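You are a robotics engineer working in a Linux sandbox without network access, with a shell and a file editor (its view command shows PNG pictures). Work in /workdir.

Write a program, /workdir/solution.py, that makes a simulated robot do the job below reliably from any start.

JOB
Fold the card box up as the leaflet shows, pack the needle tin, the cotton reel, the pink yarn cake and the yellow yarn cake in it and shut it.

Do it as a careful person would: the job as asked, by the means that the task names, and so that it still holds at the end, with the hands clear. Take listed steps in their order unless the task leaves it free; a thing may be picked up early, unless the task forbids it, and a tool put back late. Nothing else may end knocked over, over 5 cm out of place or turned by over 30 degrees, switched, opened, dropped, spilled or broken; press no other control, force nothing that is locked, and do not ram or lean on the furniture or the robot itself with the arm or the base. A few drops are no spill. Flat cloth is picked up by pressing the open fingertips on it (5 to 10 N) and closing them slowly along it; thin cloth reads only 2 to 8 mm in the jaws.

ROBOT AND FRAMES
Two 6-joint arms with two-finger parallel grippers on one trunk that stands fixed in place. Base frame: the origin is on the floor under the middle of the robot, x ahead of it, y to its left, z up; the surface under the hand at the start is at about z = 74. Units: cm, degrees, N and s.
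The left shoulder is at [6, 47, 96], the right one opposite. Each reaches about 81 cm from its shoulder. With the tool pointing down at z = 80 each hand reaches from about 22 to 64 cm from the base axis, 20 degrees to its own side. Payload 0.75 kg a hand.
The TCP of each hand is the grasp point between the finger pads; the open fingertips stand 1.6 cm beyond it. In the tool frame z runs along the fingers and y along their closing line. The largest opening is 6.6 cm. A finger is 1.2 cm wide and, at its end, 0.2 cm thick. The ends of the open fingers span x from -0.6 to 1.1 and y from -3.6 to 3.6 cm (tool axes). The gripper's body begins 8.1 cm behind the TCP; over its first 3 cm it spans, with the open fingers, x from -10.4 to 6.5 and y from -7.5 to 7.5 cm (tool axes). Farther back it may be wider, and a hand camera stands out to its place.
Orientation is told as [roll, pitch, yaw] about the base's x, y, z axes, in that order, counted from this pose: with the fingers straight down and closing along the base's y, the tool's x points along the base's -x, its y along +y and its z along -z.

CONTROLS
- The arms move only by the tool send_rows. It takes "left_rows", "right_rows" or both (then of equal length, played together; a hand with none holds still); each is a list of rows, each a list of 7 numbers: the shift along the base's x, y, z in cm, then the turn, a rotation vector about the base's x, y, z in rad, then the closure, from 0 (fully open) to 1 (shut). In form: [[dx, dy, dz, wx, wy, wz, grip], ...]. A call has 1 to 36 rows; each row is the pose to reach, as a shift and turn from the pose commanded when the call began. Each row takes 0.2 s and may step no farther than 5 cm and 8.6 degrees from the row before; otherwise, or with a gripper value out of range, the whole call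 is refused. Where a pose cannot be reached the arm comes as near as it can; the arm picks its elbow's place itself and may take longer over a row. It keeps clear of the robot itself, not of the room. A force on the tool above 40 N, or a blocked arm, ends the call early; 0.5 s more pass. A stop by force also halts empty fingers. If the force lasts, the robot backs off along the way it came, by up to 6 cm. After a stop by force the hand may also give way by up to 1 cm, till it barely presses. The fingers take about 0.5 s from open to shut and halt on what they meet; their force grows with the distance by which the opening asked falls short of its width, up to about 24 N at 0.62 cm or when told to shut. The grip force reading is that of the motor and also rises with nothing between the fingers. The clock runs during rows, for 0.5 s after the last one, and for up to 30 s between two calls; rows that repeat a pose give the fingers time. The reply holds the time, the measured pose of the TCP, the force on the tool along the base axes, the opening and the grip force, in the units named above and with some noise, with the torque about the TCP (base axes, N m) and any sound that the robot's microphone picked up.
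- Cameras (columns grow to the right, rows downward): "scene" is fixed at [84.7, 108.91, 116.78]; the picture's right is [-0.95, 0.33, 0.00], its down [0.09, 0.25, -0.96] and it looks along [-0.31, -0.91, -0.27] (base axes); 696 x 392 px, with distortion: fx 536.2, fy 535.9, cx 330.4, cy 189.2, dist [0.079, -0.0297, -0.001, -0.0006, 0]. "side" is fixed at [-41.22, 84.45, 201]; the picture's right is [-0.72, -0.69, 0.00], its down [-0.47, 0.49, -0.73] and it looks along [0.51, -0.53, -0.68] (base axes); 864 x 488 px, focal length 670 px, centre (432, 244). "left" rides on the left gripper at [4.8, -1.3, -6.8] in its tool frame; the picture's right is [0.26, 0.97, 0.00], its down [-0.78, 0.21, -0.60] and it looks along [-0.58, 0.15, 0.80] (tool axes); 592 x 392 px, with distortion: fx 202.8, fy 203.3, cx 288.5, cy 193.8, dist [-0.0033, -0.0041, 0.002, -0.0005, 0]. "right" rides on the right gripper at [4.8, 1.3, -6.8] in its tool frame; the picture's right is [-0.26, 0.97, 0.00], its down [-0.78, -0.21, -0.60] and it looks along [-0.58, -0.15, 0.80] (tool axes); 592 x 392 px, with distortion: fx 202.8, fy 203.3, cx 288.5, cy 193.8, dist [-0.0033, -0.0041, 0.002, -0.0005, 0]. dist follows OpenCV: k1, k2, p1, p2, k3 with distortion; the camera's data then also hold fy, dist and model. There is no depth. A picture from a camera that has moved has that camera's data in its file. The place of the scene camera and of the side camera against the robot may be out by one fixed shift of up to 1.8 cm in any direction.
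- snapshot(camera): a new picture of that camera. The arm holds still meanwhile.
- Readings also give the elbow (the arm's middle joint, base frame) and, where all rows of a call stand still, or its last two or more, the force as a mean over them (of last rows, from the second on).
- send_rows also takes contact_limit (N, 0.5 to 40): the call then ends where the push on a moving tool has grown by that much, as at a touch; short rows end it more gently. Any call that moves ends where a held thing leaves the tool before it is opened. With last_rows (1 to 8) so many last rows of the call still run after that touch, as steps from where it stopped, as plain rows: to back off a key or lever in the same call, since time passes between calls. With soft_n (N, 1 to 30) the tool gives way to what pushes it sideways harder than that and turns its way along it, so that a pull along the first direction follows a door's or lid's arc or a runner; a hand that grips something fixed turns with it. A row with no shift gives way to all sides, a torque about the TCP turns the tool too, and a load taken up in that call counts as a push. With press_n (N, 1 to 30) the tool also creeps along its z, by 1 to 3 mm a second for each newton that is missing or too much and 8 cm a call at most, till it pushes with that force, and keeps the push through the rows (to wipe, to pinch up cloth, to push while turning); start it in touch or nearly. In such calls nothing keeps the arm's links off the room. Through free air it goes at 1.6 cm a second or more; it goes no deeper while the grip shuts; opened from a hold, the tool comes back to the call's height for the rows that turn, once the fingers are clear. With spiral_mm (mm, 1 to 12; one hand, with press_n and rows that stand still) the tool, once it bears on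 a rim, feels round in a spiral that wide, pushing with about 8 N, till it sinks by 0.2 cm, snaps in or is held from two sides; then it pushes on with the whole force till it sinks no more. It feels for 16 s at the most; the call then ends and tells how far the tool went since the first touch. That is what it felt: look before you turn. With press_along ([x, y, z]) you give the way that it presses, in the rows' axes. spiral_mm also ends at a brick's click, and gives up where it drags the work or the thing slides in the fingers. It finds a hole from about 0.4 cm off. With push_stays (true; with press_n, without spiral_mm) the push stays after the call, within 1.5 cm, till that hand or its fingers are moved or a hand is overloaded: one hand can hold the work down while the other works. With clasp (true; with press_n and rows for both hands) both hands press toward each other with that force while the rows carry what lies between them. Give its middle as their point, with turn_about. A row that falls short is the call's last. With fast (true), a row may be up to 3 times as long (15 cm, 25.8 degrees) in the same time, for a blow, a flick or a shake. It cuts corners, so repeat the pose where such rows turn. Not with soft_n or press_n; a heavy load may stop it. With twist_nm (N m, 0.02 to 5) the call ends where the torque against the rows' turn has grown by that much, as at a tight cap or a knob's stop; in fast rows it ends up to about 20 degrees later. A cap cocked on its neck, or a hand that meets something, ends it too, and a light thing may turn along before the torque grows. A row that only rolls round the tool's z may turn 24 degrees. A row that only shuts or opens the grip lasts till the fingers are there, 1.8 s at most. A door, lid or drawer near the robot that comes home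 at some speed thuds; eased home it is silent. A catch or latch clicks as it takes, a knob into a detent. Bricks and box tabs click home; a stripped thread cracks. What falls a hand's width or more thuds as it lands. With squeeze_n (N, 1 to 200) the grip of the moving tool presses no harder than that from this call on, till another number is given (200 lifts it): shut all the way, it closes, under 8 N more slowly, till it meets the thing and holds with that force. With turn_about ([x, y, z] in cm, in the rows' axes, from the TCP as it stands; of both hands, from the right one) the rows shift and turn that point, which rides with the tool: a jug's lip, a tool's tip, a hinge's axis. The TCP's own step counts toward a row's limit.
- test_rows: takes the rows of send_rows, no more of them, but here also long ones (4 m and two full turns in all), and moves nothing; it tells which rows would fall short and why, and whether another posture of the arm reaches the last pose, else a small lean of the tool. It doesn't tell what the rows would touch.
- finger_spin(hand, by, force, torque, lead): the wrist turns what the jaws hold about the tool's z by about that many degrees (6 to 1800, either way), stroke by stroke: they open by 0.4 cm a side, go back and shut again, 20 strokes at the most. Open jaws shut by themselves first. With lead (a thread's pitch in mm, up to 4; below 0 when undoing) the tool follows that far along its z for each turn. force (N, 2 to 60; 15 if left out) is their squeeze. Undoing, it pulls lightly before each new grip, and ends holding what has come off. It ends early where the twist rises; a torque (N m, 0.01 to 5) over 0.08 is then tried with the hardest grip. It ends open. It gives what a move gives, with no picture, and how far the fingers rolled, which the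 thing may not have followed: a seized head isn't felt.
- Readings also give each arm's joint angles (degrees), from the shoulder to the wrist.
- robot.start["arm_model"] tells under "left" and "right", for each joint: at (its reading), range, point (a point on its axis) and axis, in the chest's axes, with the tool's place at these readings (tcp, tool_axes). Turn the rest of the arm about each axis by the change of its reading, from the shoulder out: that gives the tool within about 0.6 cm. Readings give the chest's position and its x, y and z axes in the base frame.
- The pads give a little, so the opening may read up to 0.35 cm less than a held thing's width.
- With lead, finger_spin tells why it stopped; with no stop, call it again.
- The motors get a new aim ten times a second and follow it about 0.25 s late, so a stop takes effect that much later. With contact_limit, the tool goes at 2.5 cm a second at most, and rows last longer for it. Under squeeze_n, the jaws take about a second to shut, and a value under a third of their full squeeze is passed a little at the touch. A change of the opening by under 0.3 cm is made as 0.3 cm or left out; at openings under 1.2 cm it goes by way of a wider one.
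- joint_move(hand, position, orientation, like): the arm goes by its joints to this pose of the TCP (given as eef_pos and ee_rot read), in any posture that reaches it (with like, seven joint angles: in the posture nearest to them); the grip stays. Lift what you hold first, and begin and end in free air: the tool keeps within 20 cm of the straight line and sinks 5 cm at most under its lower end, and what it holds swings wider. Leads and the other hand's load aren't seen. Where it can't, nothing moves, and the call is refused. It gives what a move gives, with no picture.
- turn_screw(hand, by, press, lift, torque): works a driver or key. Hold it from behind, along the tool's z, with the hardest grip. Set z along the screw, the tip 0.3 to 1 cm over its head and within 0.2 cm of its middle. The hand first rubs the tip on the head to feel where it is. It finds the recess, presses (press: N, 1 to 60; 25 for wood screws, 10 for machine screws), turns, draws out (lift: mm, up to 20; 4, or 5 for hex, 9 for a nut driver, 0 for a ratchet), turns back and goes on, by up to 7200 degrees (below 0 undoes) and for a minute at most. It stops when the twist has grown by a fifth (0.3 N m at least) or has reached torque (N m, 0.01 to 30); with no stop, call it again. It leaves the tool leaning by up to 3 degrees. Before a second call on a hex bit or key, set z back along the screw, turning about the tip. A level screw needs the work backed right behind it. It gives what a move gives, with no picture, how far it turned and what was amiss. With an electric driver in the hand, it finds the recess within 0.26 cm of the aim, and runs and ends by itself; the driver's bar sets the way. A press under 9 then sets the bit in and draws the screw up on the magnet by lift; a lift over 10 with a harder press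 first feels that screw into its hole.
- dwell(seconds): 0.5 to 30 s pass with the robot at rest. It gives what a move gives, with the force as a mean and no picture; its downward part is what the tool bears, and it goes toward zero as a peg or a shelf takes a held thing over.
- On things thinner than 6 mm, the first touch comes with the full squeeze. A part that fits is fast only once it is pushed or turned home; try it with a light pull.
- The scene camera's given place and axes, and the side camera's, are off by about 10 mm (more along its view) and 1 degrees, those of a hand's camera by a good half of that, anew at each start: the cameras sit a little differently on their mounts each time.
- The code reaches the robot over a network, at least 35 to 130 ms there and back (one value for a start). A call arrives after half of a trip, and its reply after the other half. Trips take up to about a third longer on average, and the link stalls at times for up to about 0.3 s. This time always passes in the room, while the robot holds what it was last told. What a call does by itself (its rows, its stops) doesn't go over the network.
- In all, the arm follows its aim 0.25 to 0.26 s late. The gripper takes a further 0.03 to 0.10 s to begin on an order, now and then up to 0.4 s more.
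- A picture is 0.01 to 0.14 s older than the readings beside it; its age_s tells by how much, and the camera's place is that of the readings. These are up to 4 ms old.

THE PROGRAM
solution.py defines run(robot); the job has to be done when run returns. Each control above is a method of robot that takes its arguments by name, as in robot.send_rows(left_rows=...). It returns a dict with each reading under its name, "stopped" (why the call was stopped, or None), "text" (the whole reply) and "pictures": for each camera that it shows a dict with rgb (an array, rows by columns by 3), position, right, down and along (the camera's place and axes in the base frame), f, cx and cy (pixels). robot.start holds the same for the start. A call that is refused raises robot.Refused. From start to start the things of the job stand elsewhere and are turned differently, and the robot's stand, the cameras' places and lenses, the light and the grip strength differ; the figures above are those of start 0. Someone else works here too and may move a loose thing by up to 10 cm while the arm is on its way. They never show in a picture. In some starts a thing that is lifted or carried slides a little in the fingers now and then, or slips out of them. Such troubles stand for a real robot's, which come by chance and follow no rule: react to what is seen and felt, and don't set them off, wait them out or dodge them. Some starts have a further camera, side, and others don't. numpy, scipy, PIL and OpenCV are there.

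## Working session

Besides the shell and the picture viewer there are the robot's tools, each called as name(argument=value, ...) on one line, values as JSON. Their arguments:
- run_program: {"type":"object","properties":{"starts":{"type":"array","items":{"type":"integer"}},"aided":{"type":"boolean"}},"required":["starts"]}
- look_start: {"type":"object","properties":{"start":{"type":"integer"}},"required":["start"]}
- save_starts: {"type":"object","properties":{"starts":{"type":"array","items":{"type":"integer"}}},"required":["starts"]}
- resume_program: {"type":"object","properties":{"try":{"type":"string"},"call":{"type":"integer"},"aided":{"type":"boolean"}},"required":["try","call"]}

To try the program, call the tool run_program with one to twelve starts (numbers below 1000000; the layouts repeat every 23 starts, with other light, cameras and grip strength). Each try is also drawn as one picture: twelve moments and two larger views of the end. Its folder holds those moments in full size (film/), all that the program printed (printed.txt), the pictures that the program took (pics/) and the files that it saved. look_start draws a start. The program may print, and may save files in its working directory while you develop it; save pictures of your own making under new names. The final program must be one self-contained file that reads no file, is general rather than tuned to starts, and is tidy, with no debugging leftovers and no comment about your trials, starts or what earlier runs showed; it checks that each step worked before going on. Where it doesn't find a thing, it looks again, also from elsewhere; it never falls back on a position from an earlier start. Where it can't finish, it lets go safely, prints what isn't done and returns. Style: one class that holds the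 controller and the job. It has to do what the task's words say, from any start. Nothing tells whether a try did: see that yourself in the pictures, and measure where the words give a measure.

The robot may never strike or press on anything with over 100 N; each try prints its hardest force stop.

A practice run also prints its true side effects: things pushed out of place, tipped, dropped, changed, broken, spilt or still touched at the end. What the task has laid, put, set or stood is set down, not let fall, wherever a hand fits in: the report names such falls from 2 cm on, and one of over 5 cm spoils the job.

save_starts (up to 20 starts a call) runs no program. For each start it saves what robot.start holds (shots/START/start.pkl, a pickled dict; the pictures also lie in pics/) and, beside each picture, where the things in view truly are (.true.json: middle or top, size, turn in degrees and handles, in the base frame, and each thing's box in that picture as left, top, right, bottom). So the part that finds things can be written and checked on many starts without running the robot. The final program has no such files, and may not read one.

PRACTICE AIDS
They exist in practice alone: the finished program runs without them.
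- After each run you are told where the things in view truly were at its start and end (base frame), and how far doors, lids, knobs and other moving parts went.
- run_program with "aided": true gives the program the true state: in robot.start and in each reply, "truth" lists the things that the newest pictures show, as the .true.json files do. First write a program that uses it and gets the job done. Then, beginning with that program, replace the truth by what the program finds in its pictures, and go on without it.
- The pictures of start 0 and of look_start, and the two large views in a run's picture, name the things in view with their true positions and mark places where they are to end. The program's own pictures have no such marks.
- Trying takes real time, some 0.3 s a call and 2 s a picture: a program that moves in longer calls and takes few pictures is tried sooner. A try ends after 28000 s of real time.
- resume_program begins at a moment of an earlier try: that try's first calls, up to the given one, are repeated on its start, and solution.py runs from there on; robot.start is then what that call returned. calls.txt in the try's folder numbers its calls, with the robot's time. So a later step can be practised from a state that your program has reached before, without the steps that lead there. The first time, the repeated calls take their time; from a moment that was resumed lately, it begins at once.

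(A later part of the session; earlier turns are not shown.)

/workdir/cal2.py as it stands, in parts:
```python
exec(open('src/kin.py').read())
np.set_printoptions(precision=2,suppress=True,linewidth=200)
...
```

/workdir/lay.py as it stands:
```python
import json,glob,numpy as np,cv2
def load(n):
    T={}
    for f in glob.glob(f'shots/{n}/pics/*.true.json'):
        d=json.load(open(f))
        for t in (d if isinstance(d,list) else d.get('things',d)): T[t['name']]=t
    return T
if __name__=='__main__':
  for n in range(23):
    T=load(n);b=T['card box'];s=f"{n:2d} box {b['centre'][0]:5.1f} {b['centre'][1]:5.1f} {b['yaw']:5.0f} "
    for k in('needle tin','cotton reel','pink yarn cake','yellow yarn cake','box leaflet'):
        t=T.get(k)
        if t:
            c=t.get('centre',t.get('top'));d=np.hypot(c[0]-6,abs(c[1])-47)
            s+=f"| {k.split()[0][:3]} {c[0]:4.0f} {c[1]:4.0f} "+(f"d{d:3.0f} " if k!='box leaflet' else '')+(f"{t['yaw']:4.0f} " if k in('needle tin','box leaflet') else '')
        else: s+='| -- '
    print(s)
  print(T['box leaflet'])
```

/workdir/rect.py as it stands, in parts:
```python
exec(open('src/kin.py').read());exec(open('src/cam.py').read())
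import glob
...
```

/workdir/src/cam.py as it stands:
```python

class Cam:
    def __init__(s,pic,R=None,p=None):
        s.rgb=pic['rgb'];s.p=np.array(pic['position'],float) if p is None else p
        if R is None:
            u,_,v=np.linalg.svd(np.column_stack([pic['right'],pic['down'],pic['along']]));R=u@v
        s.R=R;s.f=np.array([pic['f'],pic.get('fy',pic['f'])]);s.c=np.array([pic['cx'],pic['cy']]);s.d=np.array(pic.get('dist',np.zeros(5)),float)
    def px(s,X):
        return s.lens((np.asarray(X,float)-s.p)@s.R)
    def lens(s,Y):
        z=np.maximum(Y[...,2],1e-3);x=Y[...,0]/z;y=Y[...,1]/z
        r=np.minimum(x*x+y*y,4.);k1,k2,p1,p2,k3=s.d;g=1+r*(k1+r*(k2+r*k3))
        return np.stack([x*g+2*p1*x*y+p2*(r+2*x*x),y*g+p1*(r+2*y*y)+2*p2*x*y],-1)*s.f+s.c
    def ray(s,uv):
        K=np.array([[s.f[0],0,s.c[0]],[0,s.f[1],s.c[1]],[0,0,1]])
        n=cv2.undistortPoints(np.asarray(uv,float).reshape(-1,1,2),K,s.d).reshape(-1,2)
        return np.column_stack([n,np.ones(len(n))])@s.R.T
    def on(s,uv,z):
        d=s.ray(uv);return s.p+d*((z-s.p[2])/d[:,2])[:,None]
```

View /workdir/runs/077_start5/film.png

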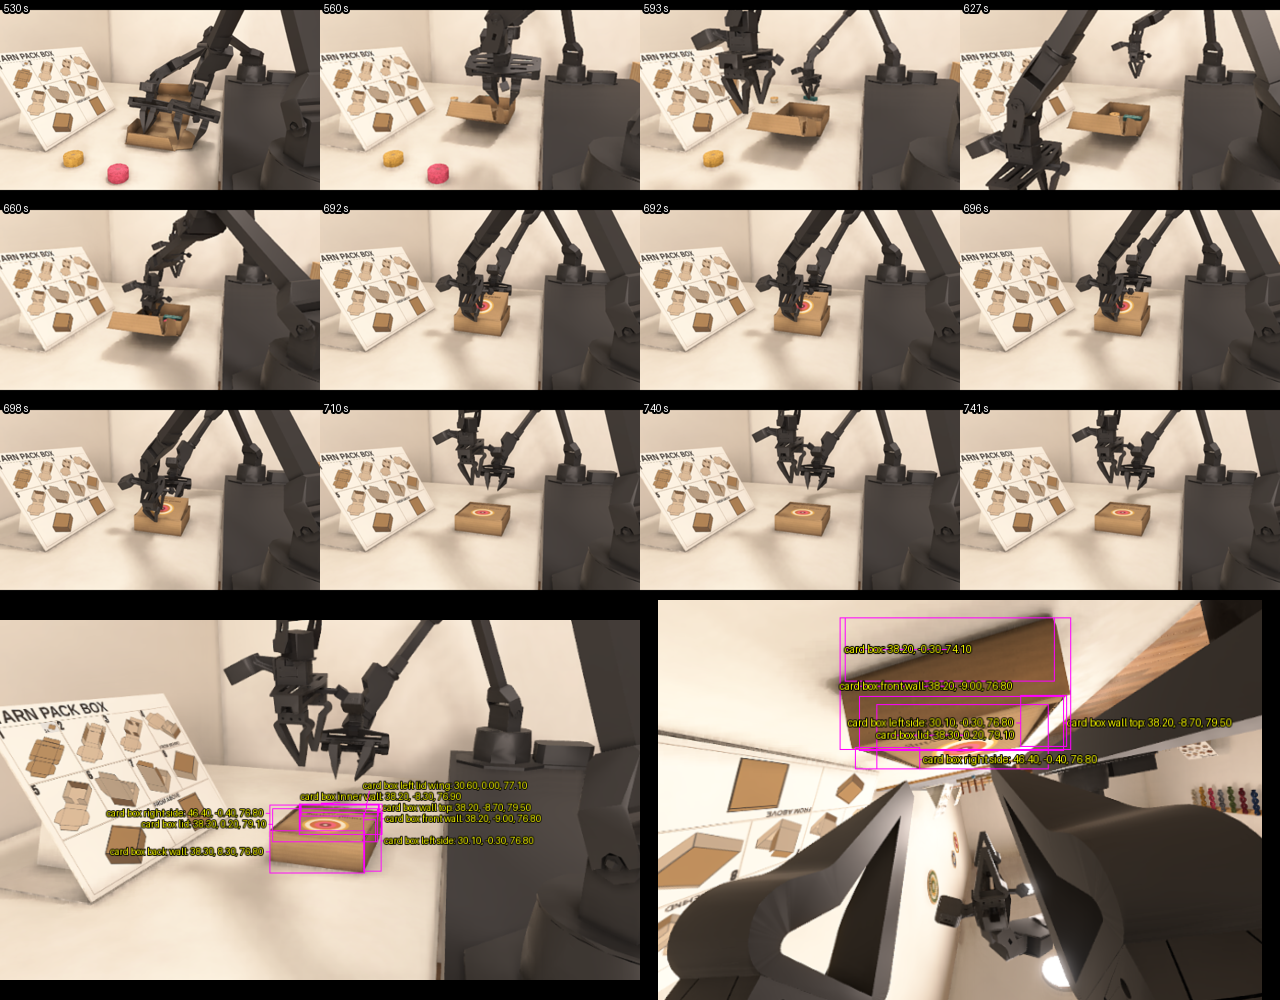

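```bash
cd /workdir; python3 lay.py; python3 - <<'E'
from lay import load
print(sorted({(t['foot_top_z'][0]) for n in range(23) for t in load(n).values() if 'foot_top_z' in t}))
print({k for n in range(23) for k in load(n)})
import pickle
print([ 'side' in pickle.load(open(f'shots/{n}/start.pkl','rb'))['pictures'] for n in range(23)])
for n in range(0,23,3):
    d=pickle.load(open(f'shots/{n}/start.pkl','rb'));print(d['left_eef_pos'],d['right_eef_pos'],d['left_ee_rot'],d['pictures']['scene']['position'],d['chest position'])
E
```

```text
 0 box  43.7 -12.0     3 | nee   61  -35 d 56    4 | cot   46  -46 d 40 | pin   65   21 d 65 | yel   65   31 d 61 | -- 
 1 box  37.2 -12.1   -26 | nee   63  -45 d 57   88 | cot   30  -53 d 24 | pin   29   36 d 26 | yel   49   31 d 46 | -- 
 2 box  33.6  -9.8   -33 | nee   42  -38 d 37  164 | cot   43  -31 d 41 | pin   25   36 d 22 | yel   59   35 d 54 | -- 
 3 box  35.4 -10.5   -29 | nee   54  -44 d 48  -45 | cot   24  -45 d 18 | pin   62   30 d 59 | yel   33   36 d 29 | -- 
 4 box  46.9 -14.5     6 | nee   46  -46 d 40   17 | cot   29  -47 d 23 | pin   39   31 d 37 | yel   64   23 d 63 | -- 
 5 box  39.2  -5.4     1 | nee   43  -33 d 40  -23 | cot   59  -24 d 58 | pin   40   35 d 36 | yel   54   32 d 50 | -- 
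 6 box  44.0 -10.1   171 | nee   59  -46 d 53 -111 | cot   24  -21 d 31 | pin   38   37 d 34 | yel   57   37 d 52 | -- 
 7 box  44.6   0.3   165 | nee   41  -40 d 36  -38 | cot   62  -49 d 56 | pin   56   38 d 51 | yel   36   40 d 31 | -- 
 8 box  37.1  -7.4     3 | nee   38  -38 d 34 -144 | cot   27  -43 d 21 | pin   35   34 d 32 | yel   40   48 d 34 | -- 
 9 box  34.3  -6.3   -36 | nee   36  -35 d 32  119 | cot   58  -22 d 58 | pin   43   34 d 39 | yel   42   56 d 37 | -- 
10 box  39.5  -4.7    26 | nee   34  -44 d 29   -5 | cot   31  -26 d 32 | pin   32   38 d 28 | yel   48   39 d 43 | -- 
11 box  34.2   4.4    11 | nee   36  -35 d 32  -16 | cot   37  -21 d 40 | pin   29   50 d 23 | yel   48   32 d 44 | -- 
12 box  41.5  -0.7    23 | nee   43  -35 d 38   62 | cot   51  -46 d 45 | pin   49   34 d 45 | yel   65   24 d 63 | -- 
13 box  48.0  -6.8     9 | nee   55  -49 d 49  -87 | cot   46  -50 d 40 | pin   52   33 d 48 | yel   41   46 d 35 | -- 
14 box  42.7  -5.1    28 | nee   59  -45 d 53  -73 | cot   49  -44 d 43 | pin   38   33 d 35 | yel   50   27 d 49 | -- 
15 box  42.5 -13.3     9 | nee   46  -49 d 40  -98 | cot   60  -27 d 57 | pin   36   38 d 31 | yel   59   33 d 55 | -- 
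16 box  34.5  -7.6     6 | nee   31  -47 d 25  -91 | cot   52  -47 d 46 | pin   38   38 d 33 | yel   56   29 d 53 | -- 
17 box  42.6 -10.6     5 | nee   47  -40 d 41  160 | cot   73  -43 d 68 | pin   68   30 d 64 | yel   52   33 d 49 | -- 
18 box  34.1  -6.0     7 | nee   43  -38 d 38  -24 | cot   58  -34 d 54 | pin   54   37 d 49 | yel   28   37 d 25 | -- 
19 box  47.6  -6.5    23 | nee   36  -37 d 31   43 | cot   44  -55 d 39 | pin   36   34 d 32 | yel   44   31 d 41 | -- 
20 box  44.6  -5.7    30 | nee   38  -53 d 33  -40 | cot   34  -27 d 34 | pin   41   30 d 39 | yel   54   30 d 51 | -- 
21 box  32.4  -4.6    13 | nee   48  -36 d 44  121 | cot   33  -36 d 29 | pin   40   50 d 35 | yel   36   33 d 33 | -- 
22 box  37.8  -3.7     6 | nee   52  -32 d 48   37 | cot   25  -33 d 24 | pin   54   34 d 50 | yel   46   42 d 40 | -- 
[74.0]
{'card box front wall', 'pink yarn cake', 'needle tin', 'card box lid flap', 'card box right back ear', 'cotton reel', 'card box wall top', 'card box right front ear', 'yellow yarn cake', 'card box right side', 'card box inner wall', 'card box left back ear', 'card box left lid wing', 'card box left front ear', 'card box right lid wing', 'card box', 'card box inside', 'card box lid', 'card box back wall', 'card box left side'}
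[True, True, True, True, True, True, True, True, True, True, True, True, True, True, True, True, True, True, True, True, True, True, True]
[34.73, 6.3, 98.87] [40.33, -21.79, 96.56] [1.1, 0.8, -0.3] [ 84.7  108.91 116.78] [0.0, -0.02, 95.99]
[27.64, 8.55, 105.47] [30.61, -17.7, 106.29] [1.1, 0.6, -0.3] [ 38.19  87.03 126.81] [0.01, 0.01, 96.01]
[33.12, 12.54, 105.29] [37.75, -17.63, 96.83] [1.1, 0.8, -0.2] [  4.52  81.44 127.35] [-0.0, 0.0, 95.99]
[35.64, 21.78, 105.65] [26.13, -12.56, 107.3] [0.8, 1.0, -0.3] [ 72.29 131.38 109.97] [-0.01, -0.0, 96.01]
[32.86, 12.91, 98.24] [36.23, -20.79, 105.01] [0.9, 0.8, -0.3] [ 12.99  75.13 109.18] [-0.0, -0.02, 96.0]
[27.89, 7.86, 106.84] [43.9, -29.71, 100.54] [1.0, 0.7, -0.3] [  5.31  74.48 117.11] [0.01, -0.0, 96.01]
[32.72, 13.52, 103.58] [37.96, -17.18, 98.22] [1.0, 0.8, -0.2] [ 15.16  80.96 127.54] [-0.01, 0.0, 96.0]
[33.54, 11.0, 97.34] [32.62, -13.47, 104.76] [1.1, 0.8, -0.3] [ 36.12  93.69 120.01] [0.01, 0.0, 96.01]Traceback (most recent call last):
  File "/workdir/lay.py", line 18, in <module>
    print(T['box leaflet'])
          ~^^^^^^^^^^^^^^^
KeyError: 'box leaflet'
```

View /workdir/v/all_left0.png

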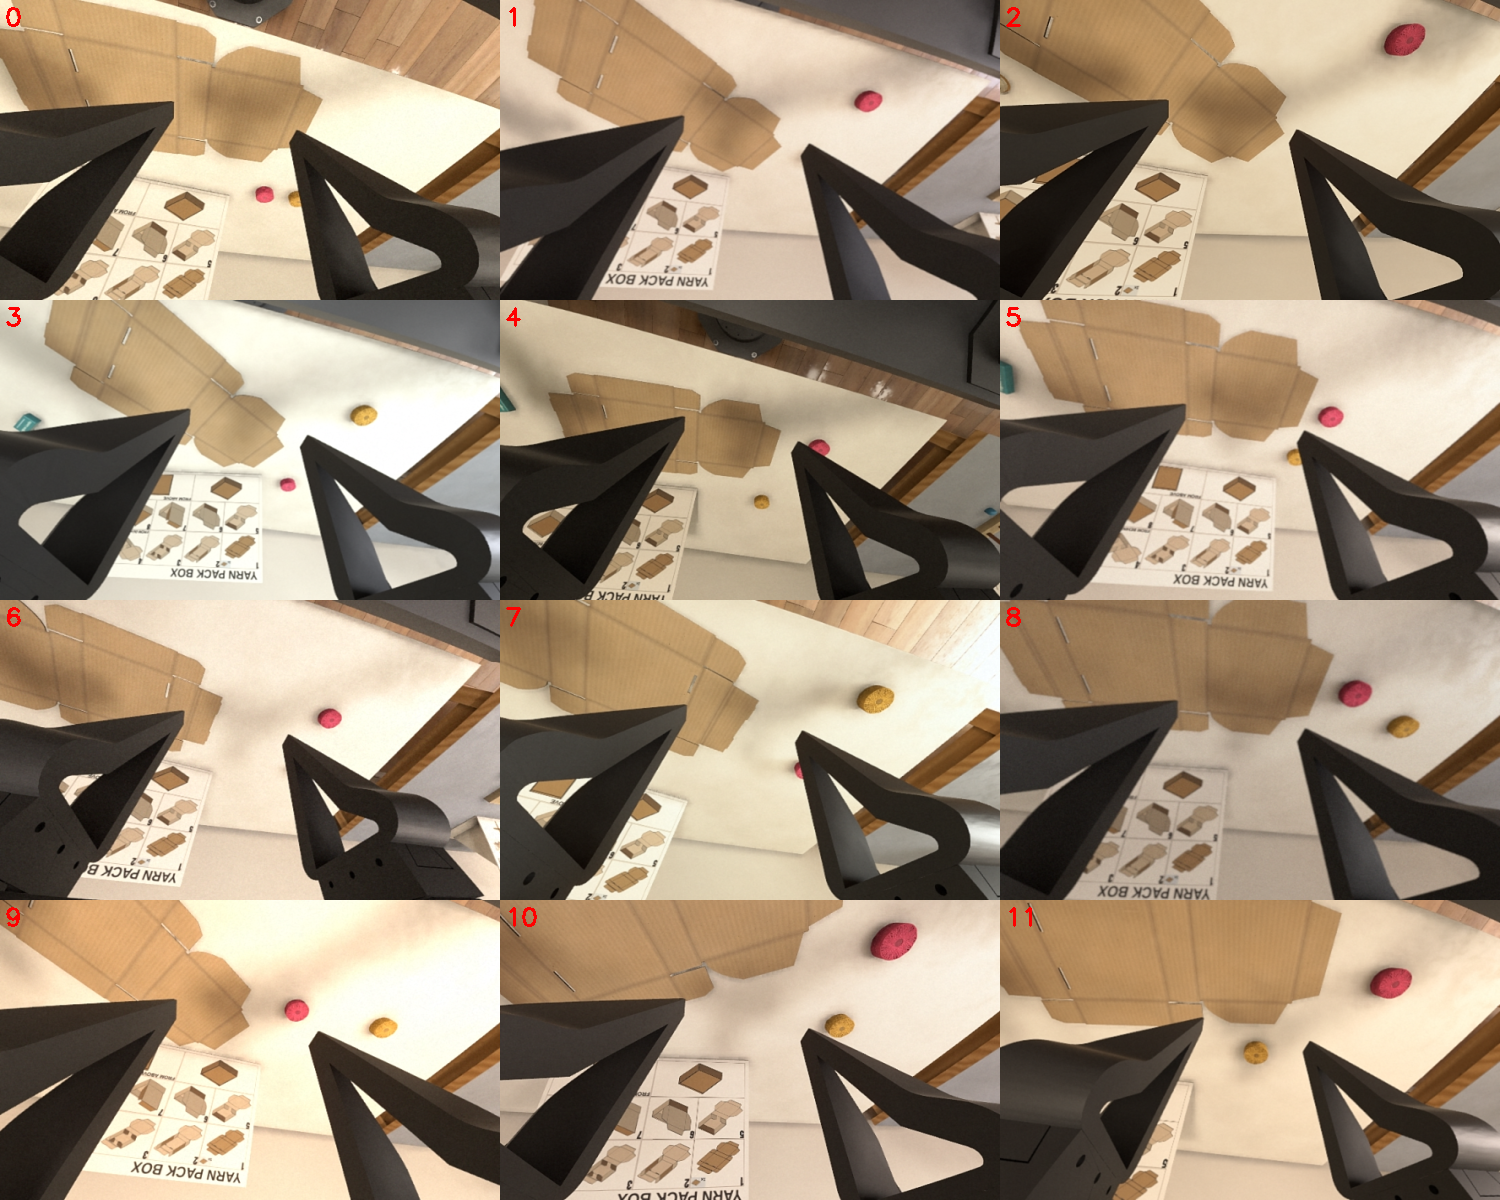

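```bash
cd /workdir; python3 cal2.py | cut -c1-220; cat rect.py; python3 -c "
import pickle;print({k:round(float(v),2) for k,v in pickle.load(open('outline.pkl','rb')).items()})"
cat > tops.py <<'E'
exec(open('src/kin.py').read());exec(open('src/cam.py').read())
ims=[]
for n in range(23):
    d=pickle.load(open(f'shots/{n}/start.pkl','rb'));c=Cam(d['pictures']['side'])
    X,Y=np.meshgrid(np.arange(100,5,-0.5),np.arange(75,-85,-0.5),indexing='ij');uv=c.px(np.stack([X,Y,0*X+74],-1)).astype(np.float32)
    im=cv2.remap(c.rgb,uv[...,0],uv[...,1],cv2.INTER_LINEAR)[:,:,::-1].copy()
    for x in range(20,100,20): cv2.line(im,(0,(100-x)*2),(320,(100-x)*2),(255,0,0),1)
    for y in range(-60,80,30): cv2.line(im,((75-y)*2,0),((75-y)*2,190),(255,0,0),1)
    cv2.putText(im,str(n),(3,15),0,0.6,(0,0,255),2);ims.append(im)
ims+=[ims[0]*0]*2
cv2.imwrite('v/a.png',np.vstack([np.hstack(ims[i:i+5]) for i in range(0,25,5)]))
E
python3 tops.py
```

```text
_start5 left off res [0.07 0.08 0.04 0.12 0.1  0.13] x [ 0.3  -0.63  1.    0.05 -1.34 -3.51]
_start5 left off+tool res [0.06 0.08 0.04 0.08 0.1  0.11] x [ 0.34 -0.66  1.04 -0.03 -1.3  -1.73 -0.05  0.01 -0.    0.17 -0.08  1.73]
_start5 left off+tool+sag res [0.05 0.07 0.03 0.11 0.12 0.08] x [ 0.34 -1.22  0.76 -0.05 -1.35 -1.73 -0.04  0.01  0.05  0.19  0.03  1.73  0.29  0.3  -0.01  0.41]
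_start5 left off+tool+sag+lash res [0.05 0.07 0.03 0.11 0.12 0.09] x [ 0.33 -1.08  0.81 -0.01 -1.31 -1.74 -0.03  0.04  0.05  0.15 -0.02  1.74  0.22  0.22  0.01  0.38  0.05  0.02  0.03  0.04 -0.04  0.11]
_start5 left world+tool res [0.06 0.04 0.07 0.14 0.17 0.31] x [-0.22 -0.2  -0.09 -0.75 -0.57 -0.12 -0.06  0.02 -0.17  0.06 -0.16  3.7 ]
   deadband [ 0.18 -0.56 -0.2  -0.68 -0.53  0.59] [0.35 1.23 2.06 1.   1.48 0.94]
_start5 right off res [0.06 0.03 0.04 0.13 0.11 0.08] x [ 0.47 -0.11  0.19 -0.81 -0.7   0.45]
_start5 right off+tool res [0.04 0.03 0.03 0.1  0.09 0.07] x [ 0.47 -0.08  0.23 -0.83 -0.69  0.22 -0.04  0.04 -0.05 -0.04 -0.13  0.22]
_start5 right off+tool+sag res [0.04 0.03 0.03 0.1  0.09 0.07] x [ 0.47 -0.12  0.13 -0.84 -0.7   0.22 -0.04  0.04 -0.06 -0.04 -0.12  0.22  0.02  0.11  0.02 -0.04]
_start5 right off+tool+sag+lash res [0.03 0.04 0.03 0.09 0.09 0.06] x [ 0.48 -0.16  0.18 -0.83 -0.71  0.22 -0.06  0.04 -0.04 -0.04 -0.12  0.22  0.04  0.08  0.01 -0.07 -0.03  0.    0.    0.01 -0.02 -0.01]
_start5 right world+tool res [0.05 0.07 0.07 0.09 0.13 0.21] x [-0.06  0.18 -0.14 -0.18 -0.93  0.84 -0.05 -0.01 -0.11 -0.09 -0.19  0.59]
   deadband [ 0.18 -0.64  0.51 -0.47 -0.96  0.39] [0.39 0.99 1.92 1.02 1.5  0.9 ]
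start22 left off res [0.05 0.05 0.04 0.11 0.15 0.07] x [-0.87 -0.24  0.3   2.05  0.23 -2.87]
start22 left off+tool res [0.04 0.03 0.03 0.09 0.12 0.06] x [-0.87 -0.24  0.42  2.06  0.08 -1.43 -0.01  0.01 -0.07  0.02  0.14  1.43]
start22 left off+tool+sag res [0.04 0.03 0.02 0.07 0.12 0.06] x [-0.87 -0.57  0.83  2.06  0.09 -1.43 -0.01  0.02 -0.09  0.01  0.11  1.43  0.23 -0.39 -0.05 -0.08]
start22 left off+tool+sag+lash res [0.03 0.03 0.02 0.07 0.12 0.05] x [-0.87 -0.48  0.8   2.03  0.03 -1.43  0.02  0.02 -0.1   0.02  0.17  1.43  0.18 -0.36 -0.12 -0.08  0.    0.01  0.02 -0.06  0.05  0.03]
start22 left world+tool res [0.12 0.12 0.21 0.25 0.16 0.32] x [ 0.06  0.34  0.01 -0.95  1.58  1.59 -0.07 -0.15 -0.05  0.15  0.2   3.01]
   deadband [ 0.21 -0.26 -0.21 -0.79 -0.65  0.66] [0.39 0.81 1.28 1.07 1.12 1.  ]
start22 right off res [0.07 0.1  0.04 0.15 0.17 0.16] x [-1.72 -0.11 -0.15  3.09  1.35  0.88]
start22 right off+tool res [0.04 0.09 0.06 0.13 0.18 0.11] x [-1.74 -0.01  0.02  3.13  1.1   0.42  0.01  0.03 -0.19  0.11  0.07  0.42]
start22 right off+tool+sag res [0.05 0.07 0.05 0.15 0.17 0.1 ] x [-1.74  0.36  0.36  3.14  1.04  0.41  0.    0.02 -0.26  0.15 -0.01  0.41 -0.19 -0.3  -0.14 -0.45]
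start22 right off+tool+sag+lash res [0.05 0.07 0.05 0.14 0.17 0.11] x [-1.74  0.39  0.37  3.13  1.05  0.42 -0.    0.02 -0.26  0.13 -0.01  0.42 -0.21 -0.31 -0.13 -0.43 -0.    0.01 -0.    0.01  0.02 -0.01]
start22 right world+tool res [0.17 0.21 0.31 0.39 0.34 0.52] x [ 0.27 -0.6   0.25  1.09  2.83 -3.36 -0.01  0.2  -0.04  0.21  0.26  0.2 ]
   deadband [ 0.24 -0.34 -0.31 -0.65 -0.71  0.71] [0.39 1.02 1.54 0.82 1.53 0.81]
exec(open('src/kin.py').read());exec(open('src/cam.py').read())
import glob
def top(cam,c,yaw,res=20,z=74.3,xr=(-16,16),yr=(-23,38)):
    X,Y=np.meshgrid(np.arange(xr[0],xr[1],1/res),np.arange(yr[1],yr[0],-1/res))
    P=np.stack([X,Y,0*X],-1)@Rz(yaw).T+[c[0],c[1],z]
    uv=cam.px(P).astype(np.float32)
    return cv2.remap(cam.rgb,uv[...,0],uv[...,1],cv2.INTER_CUBIC)
if __name__=='__main__':
    ims=[]
    for i in (0,1,2,4,12,13,14,15):
        d=pickle.load(open(f'runs/004_start0/snap{i:02d}.pkl','rb'))
        im=top(Cam(d['pic']),(43.7,-12),3.4,res=12).copy()
        for x in(-13.48,-8.15,8.15,13.48): cv2.line(im,(int((x+16)*12),0),(int((x+16)*12),2000),(0,0,255),1)
        for y in(-19.88,-8.66,8.66,34.67): cv2.line(im,(0,int((38-y)*12)),(2000,int((38-y)*12)),(0,0,255),1)
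        ims.append(im)
    cv2.imwrite('v/a.png',np.vstack([np.hstack(ims[:4]),np.hstack(ims[4:])])[:,:,::-1])
{'fx1': 6.07, 'fy1': 34.83, 'fx0': 7.24, 'wy0': 29.62, 'wx': 12.22, 'wy1': 27.91, 'wy2': 19.52, 'c1x': 10.89, 'c1y': 17.0, 'c2x': 9.28, 'c2y': 15.1, 'ey': 14.35, 'ex': 13.28, 'ecx': 12.28, 'ecy': 12.34, 'sx': 13.47, 'fwx': 8.1, 'iwx': 7.75, 'iy': -19.78, 'tx0': 2.9, 'tx1': 5.9, 'ty': -20.09, 'eyf': -14.35}
```

View /workdir/v/a.png

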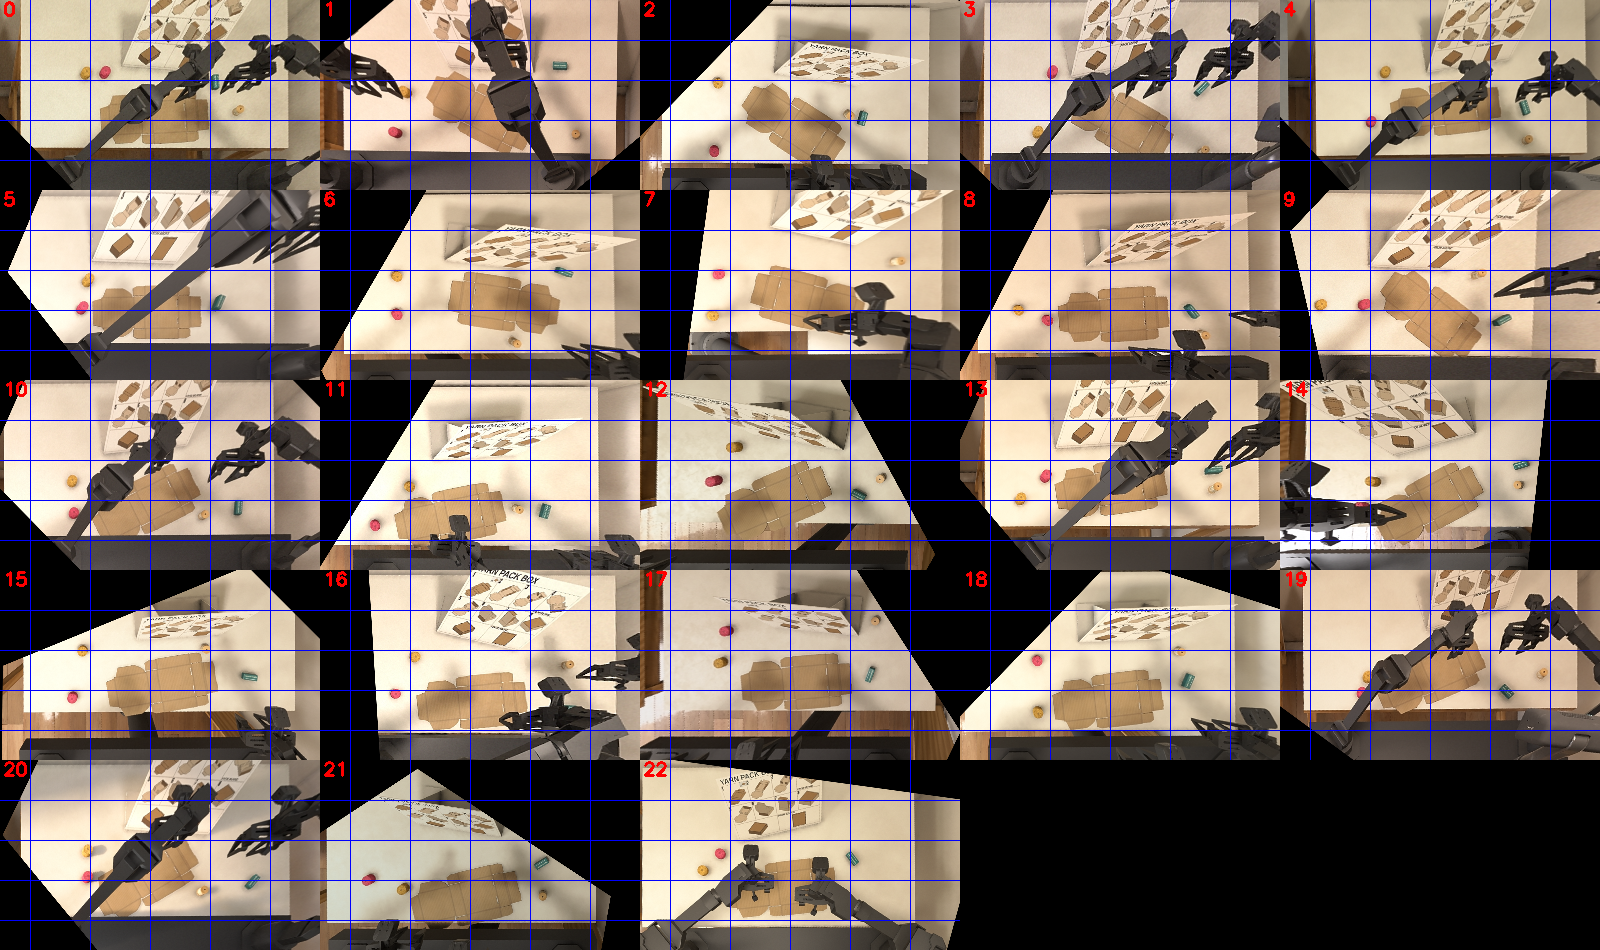

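```bash
cd /workdir; cat > crops.py <<'E'
exec(open('src/kin.py').read());exec(open('src/cam.py').read())
import json
rows={k:[] for k in('needle tin','cotton reel','pink yarn cake','yellow yarn cake')}
for n in range(23):
    d=pickle.load(open(f'shots/{n}/start.pkl','rb'))
    for h in('left','right'):
        T=json.load(open(f'shots/{n}/pics/000_{h}.true.json'));T=T if isinstance(T,list) else T['things']
        for t in T:
            if t['name'] in rows:
                k=[k for k in t if 'box' in k][0];l,u,r,b=t[k];c=((l+r)/2,(u+b)/2);w=max(r-l,b-u)*0.75+4
                M=np.array([[w/40,0,c[0]-w],[0,w/40,c[1]-w]]);im=cv2.warpAffine(d['pictures'][h]['rgb'],M,(80,80),flags=cv2.INTER_CUBIC|cv2.WARP_INVERSE_MAP)
                cv2.putText(im,str(n),(0,10),0,0.35,(255,0,0));rows[t['name']].append(im)
out=[]
for k,v in rows.items():
    v=(v+[v[0]*0]*20)[:20];out.append(np.hstack(v))
cv2.imwrite('v/a.png',np.vstack(out)[:,:,::-1])
E
python3 crops.py; ls runs/068_start5/pics | head -3
```

```text
214_scene.json
214_scene.png
237_scene.jsonTraceback (most recent call last):
  File "/workdir/crops.py", line 10, in <module>
    k=[k for k in t if 'box' in k][0];l,u,r,b=t[k];c=((l+r)/2,(u+b)/2);w=max(r-l,b-u)*0.75+4
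      ~~~~~~~~~~~~~~~~~~~~~~~~~~~~^^^
IndexError: list index out of range
```

View /workdir/v/a.png

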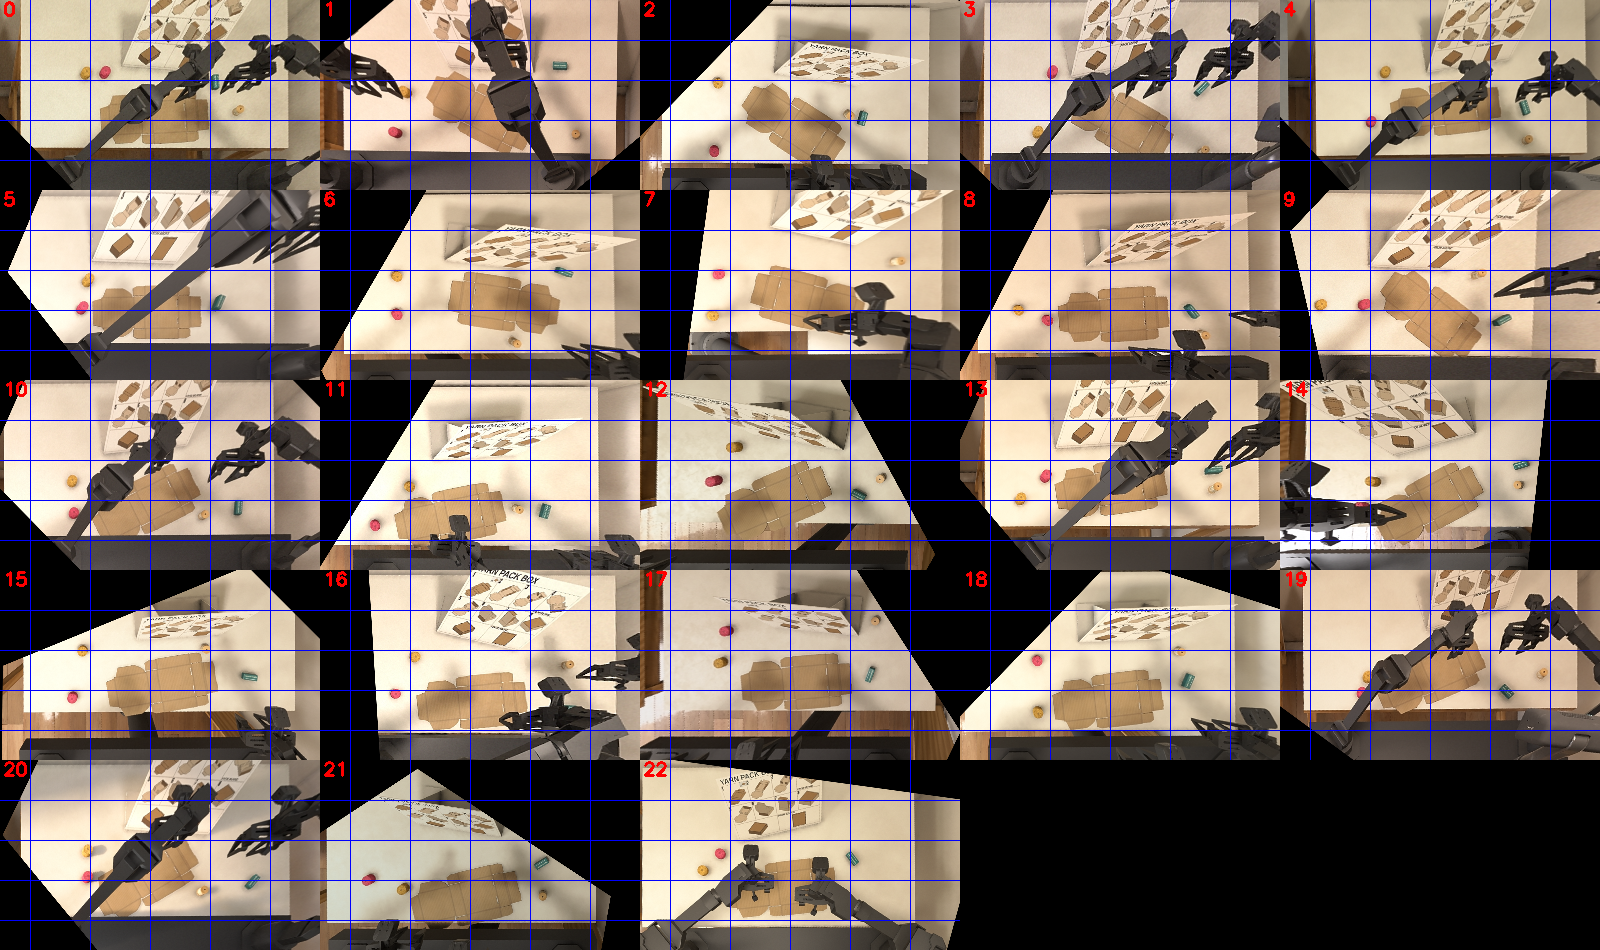

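```bash
cd /workdir; ls; ls src; cat mk.sh; cat src/kin.py; cat src/cam.py
```

```text
ba.py
cal.pkl
cal.py
cal2.py
clr.py
crops.py
db.py
db2.py
db3.py
edge.py
fing.py
fit.py
geo.py
hm.py
hs.py
hs2.py
kp.py
lay.py
mk.sh
mont.py
outline.pkl
pics
rect.py
runs
shots
solution.py
src
start0
summ.py
tips.py
tops.py
v
cam.py
ctl.py
ctl2.py
e1.py
e10.py
e11.py
e12.py
e13.py
e14.py
e15.py
e16.py
e17.py
e18.py
e19.py
e2.py
e20.py
e21.py
e22.py
e23.py
e24.py
e25.py
e26.py
e27.py
e28.py
e29.py
e3.py
e30.py
e31.py
e32.py
e4.py
e5.py
e6.py
e7.py
e8.py
e9.py
kin.py
lib.py
#!/bin/bash
# usage: mk.sh src/eN.py [run call]
cat src/kin.py src/ctl2.py src/lib.py "$1" > solution.py
if [ -n "$2" ]; then echo "STATE=$(grep "'calls': $3," runs/$2*/states.txt | tail -1)" >> solution.py; fi
import numpy as np, cv2, pickle
from scipy.spatial.transform import Rotation as Rot
R0=np.diag([-1.,1,-1])
def rpy(a): return Rot.from_euler('xyz',a,degrees=True).as_matrix()@R0
def rv(w): return Rot.from_rotvec(w).as_matrix()
def logR(R): return Rot.from_matrix(R).as_rotvec()
def unit(v):
    v=np.array(v,float); return v/np.linalg.norm(v)
def Rz(d): return rv([0,0,np.radians(d)])
def Ry(d): return rv([0,np.radians(d),0])
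def Rx(d): return rv([np.radians(d),0,0])
def frame(z,y):
    z=unit(z); y=np.array(y,float); y=unit(y-z*(y@z)); return np.column_stack([np.cross(y,z),y,z])
def fk(model,q,chest=(0,0,96.)):
    R=np.eye(3);t=np.zeros(3)
    for a,p,ax,qi in zip(model['at'],model['point'],model['axis'],q):
        Ri=rv(np.radians(qi-a)*np.array(ax)); p=np.array(p)
        t=t+R@(p-Ri@p); R=R@Ri
    return R@np.array(model['tcp'])+t+chest, R@np.array(model['tool_axes']).T

SIDE={'left':1,'right':-1}
L1=np.hypot(5.95,30);A1=np.degrees(np.arctan2(5.95,30))
def fk6(h,q):
    """q: six joint angles (reading without the fixed third)."""
    s=-SIDE[h]
    B=Rz(s*q[0]);U=B@Ry(q[1]);F=U@Ry(q[2])
    e=np.array([6,47*SIDE[h],96.])+U@[5.95,0,30];w=e+F@[0,0,30]
    R=F@Rz(s*q[3])@Ry(q[4])@Rz(s*q[5])
    return w+R[:,2]*19.98,R,e,w
def ik6(h,p,R,flip=False):
    s=-SIDE[h]
    w=np.array(p)-R[:,2]*19.98-[6,47*SIDE[h],96.]
    az=np.degrees(np.arctan2(w[1],w[0]));r=np.hypot(w[0],w[1]);d=np.hypot(r,w[2])
    c=(d*d-L1*L1-900)/(60*L1)
    if abs(c)>1: return None
    b=np.arccos(c)
    u=np.degrees(np.arctan2(r,w[2])-np.arctan2(30*np.sin(b),L1+30*np.cos(b)))
    q2=u-A1;q4=np.degrees(b)+A1
    M=(Rz(az)@Ry(q2+q4)).T@R
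    q6=np.degrees(np.arccos(np.clip(M[2,2],-1,1)))
    q5=np.degrees(np.arctan2(M[1,2],M[0,2]));q7=np.degrees(np.arctan2(M[2,1],-M[2,0]))
    if flip: q6=-q6;q5=(q5+360)%360-180;q7=(q7+360)%360-180
    return np.array([s*az,q2,q4,s*q5,q6,s*q7])
LO=np.array([-175,-104,2,-175,-105,-175]);HI=np.array([175,70,178,175,126,175])
def margin(h,p,R):
    q=ik6(h,p,R)
    if q is None: return -99
    return min((q-LO).min(),(HI-q).min())
def hand_boxes(h,o):
    k=SIDE[h]
    return {'rail':([-2.3,-7.6,-9.3],[2.3,7.6,-6.8]),'body':([-3.9,-2.2,-18],[1.8,2.2,-9]),'block':([-11.4,-3,-13.2],[-4,3,-9]),'cam':([2.3,-1.3*k-1.3,-8.7],[6.3,-1.3*k+1.3,-6.6]),
      'wrist':([-3,-3,-22.5],[3,3,-18]),'f1':([-3.3,o/2,-6.8],[3.3,o/2+2.8,-3.5]),'f2':([-3.3,-o/2-2.8,-6.8],[3.3,-o/2,-3.5]),
      'm1':([-2,o/2,-3.5],[2,o/2+1.9,-1]),'m2':([-2,-o/2-1.9,-3.5],[2,-o/2,-1])}
def box_points(lo,hi):
    return np.stack(np.meshgrid(*[np.linspace(a,b,int((b-a)/1.2)+2) for a,b in zip(lo,hi)]),-1).reshape(-1,3)
def clearance(a,b):
    """a,b = (hand, tcp, R, opening)"""
    best=(99,'','')
    for n,(lo,hi) in hand_boxes(a[0],a[3]).items():
        X=(box_points(lo,hi)@a[2].T+a[1]-b[1])@b[2]
        for m,(l,u) in hand_boxes(b[0],b[3]).items():
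            d=np.maximum(np.array(l)-X,X-u);d=(np.linalg.norm(np.maximum(d,0),axis=1)+np.minimum(d.max(1),0)).min()
            if d<best[0]: best=(round(d,1),n,m)
    return best

class Cam:
    def __init__(s,pic,R=None,p=None):
        s.rgb=pic['rgb'];s.p=np.array(pic['position'],float) if p is None else p
        if R is None:
            u,_,v=np.linalg.svd(np.column_stack([pic['right'],pic['down'],pic['along']]));R=u@v
        s.R=R;s.f=np.array([pic['f'],pic.get('fy',pic['f'])]);s.c=np.array([pic['cx'],pic['cy']]);s.d=np.array(pic.get('dist',np.zeros(5)),float)
    def px(s,X):
        return s.lens((np.asarray(X,float)-s.p)@s.R)
    def lens(s,Y):
        z=np.maximum(Y[...,2],1e-3);x=Y[...,0]/z;y=Y[...,1]/z
        r=np.minimum(x*x+y*y,4.);k1,k2,p1,p2,k3=s.d;g=1+r*(k1+r*(k2+r*k3))
        return np.stack([x*g+2*p1*x*y+p2*(r+2*x*x),y*g+p1*(r+2*y*y)+2*p2*x*y],-1)*s.f+s.c
    def ray(s,uv):
        K=np.array([[s.f[0],0,s.c[0]],[0,s.f[1],s.c[1]],[0,0,1]])
        n=cv2.undistortPoints(np.asarray(uv,float).reshape(-1,1,2),K,s.d).reshape(-1,2)
        return np.column_stack([n,np.ones(len(n))])@s.R.T
    def on(s,uv,z):
        d=s.ray(uv);return s.p+d*((z-s.p[2])/d[:,2])[:,None]
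```

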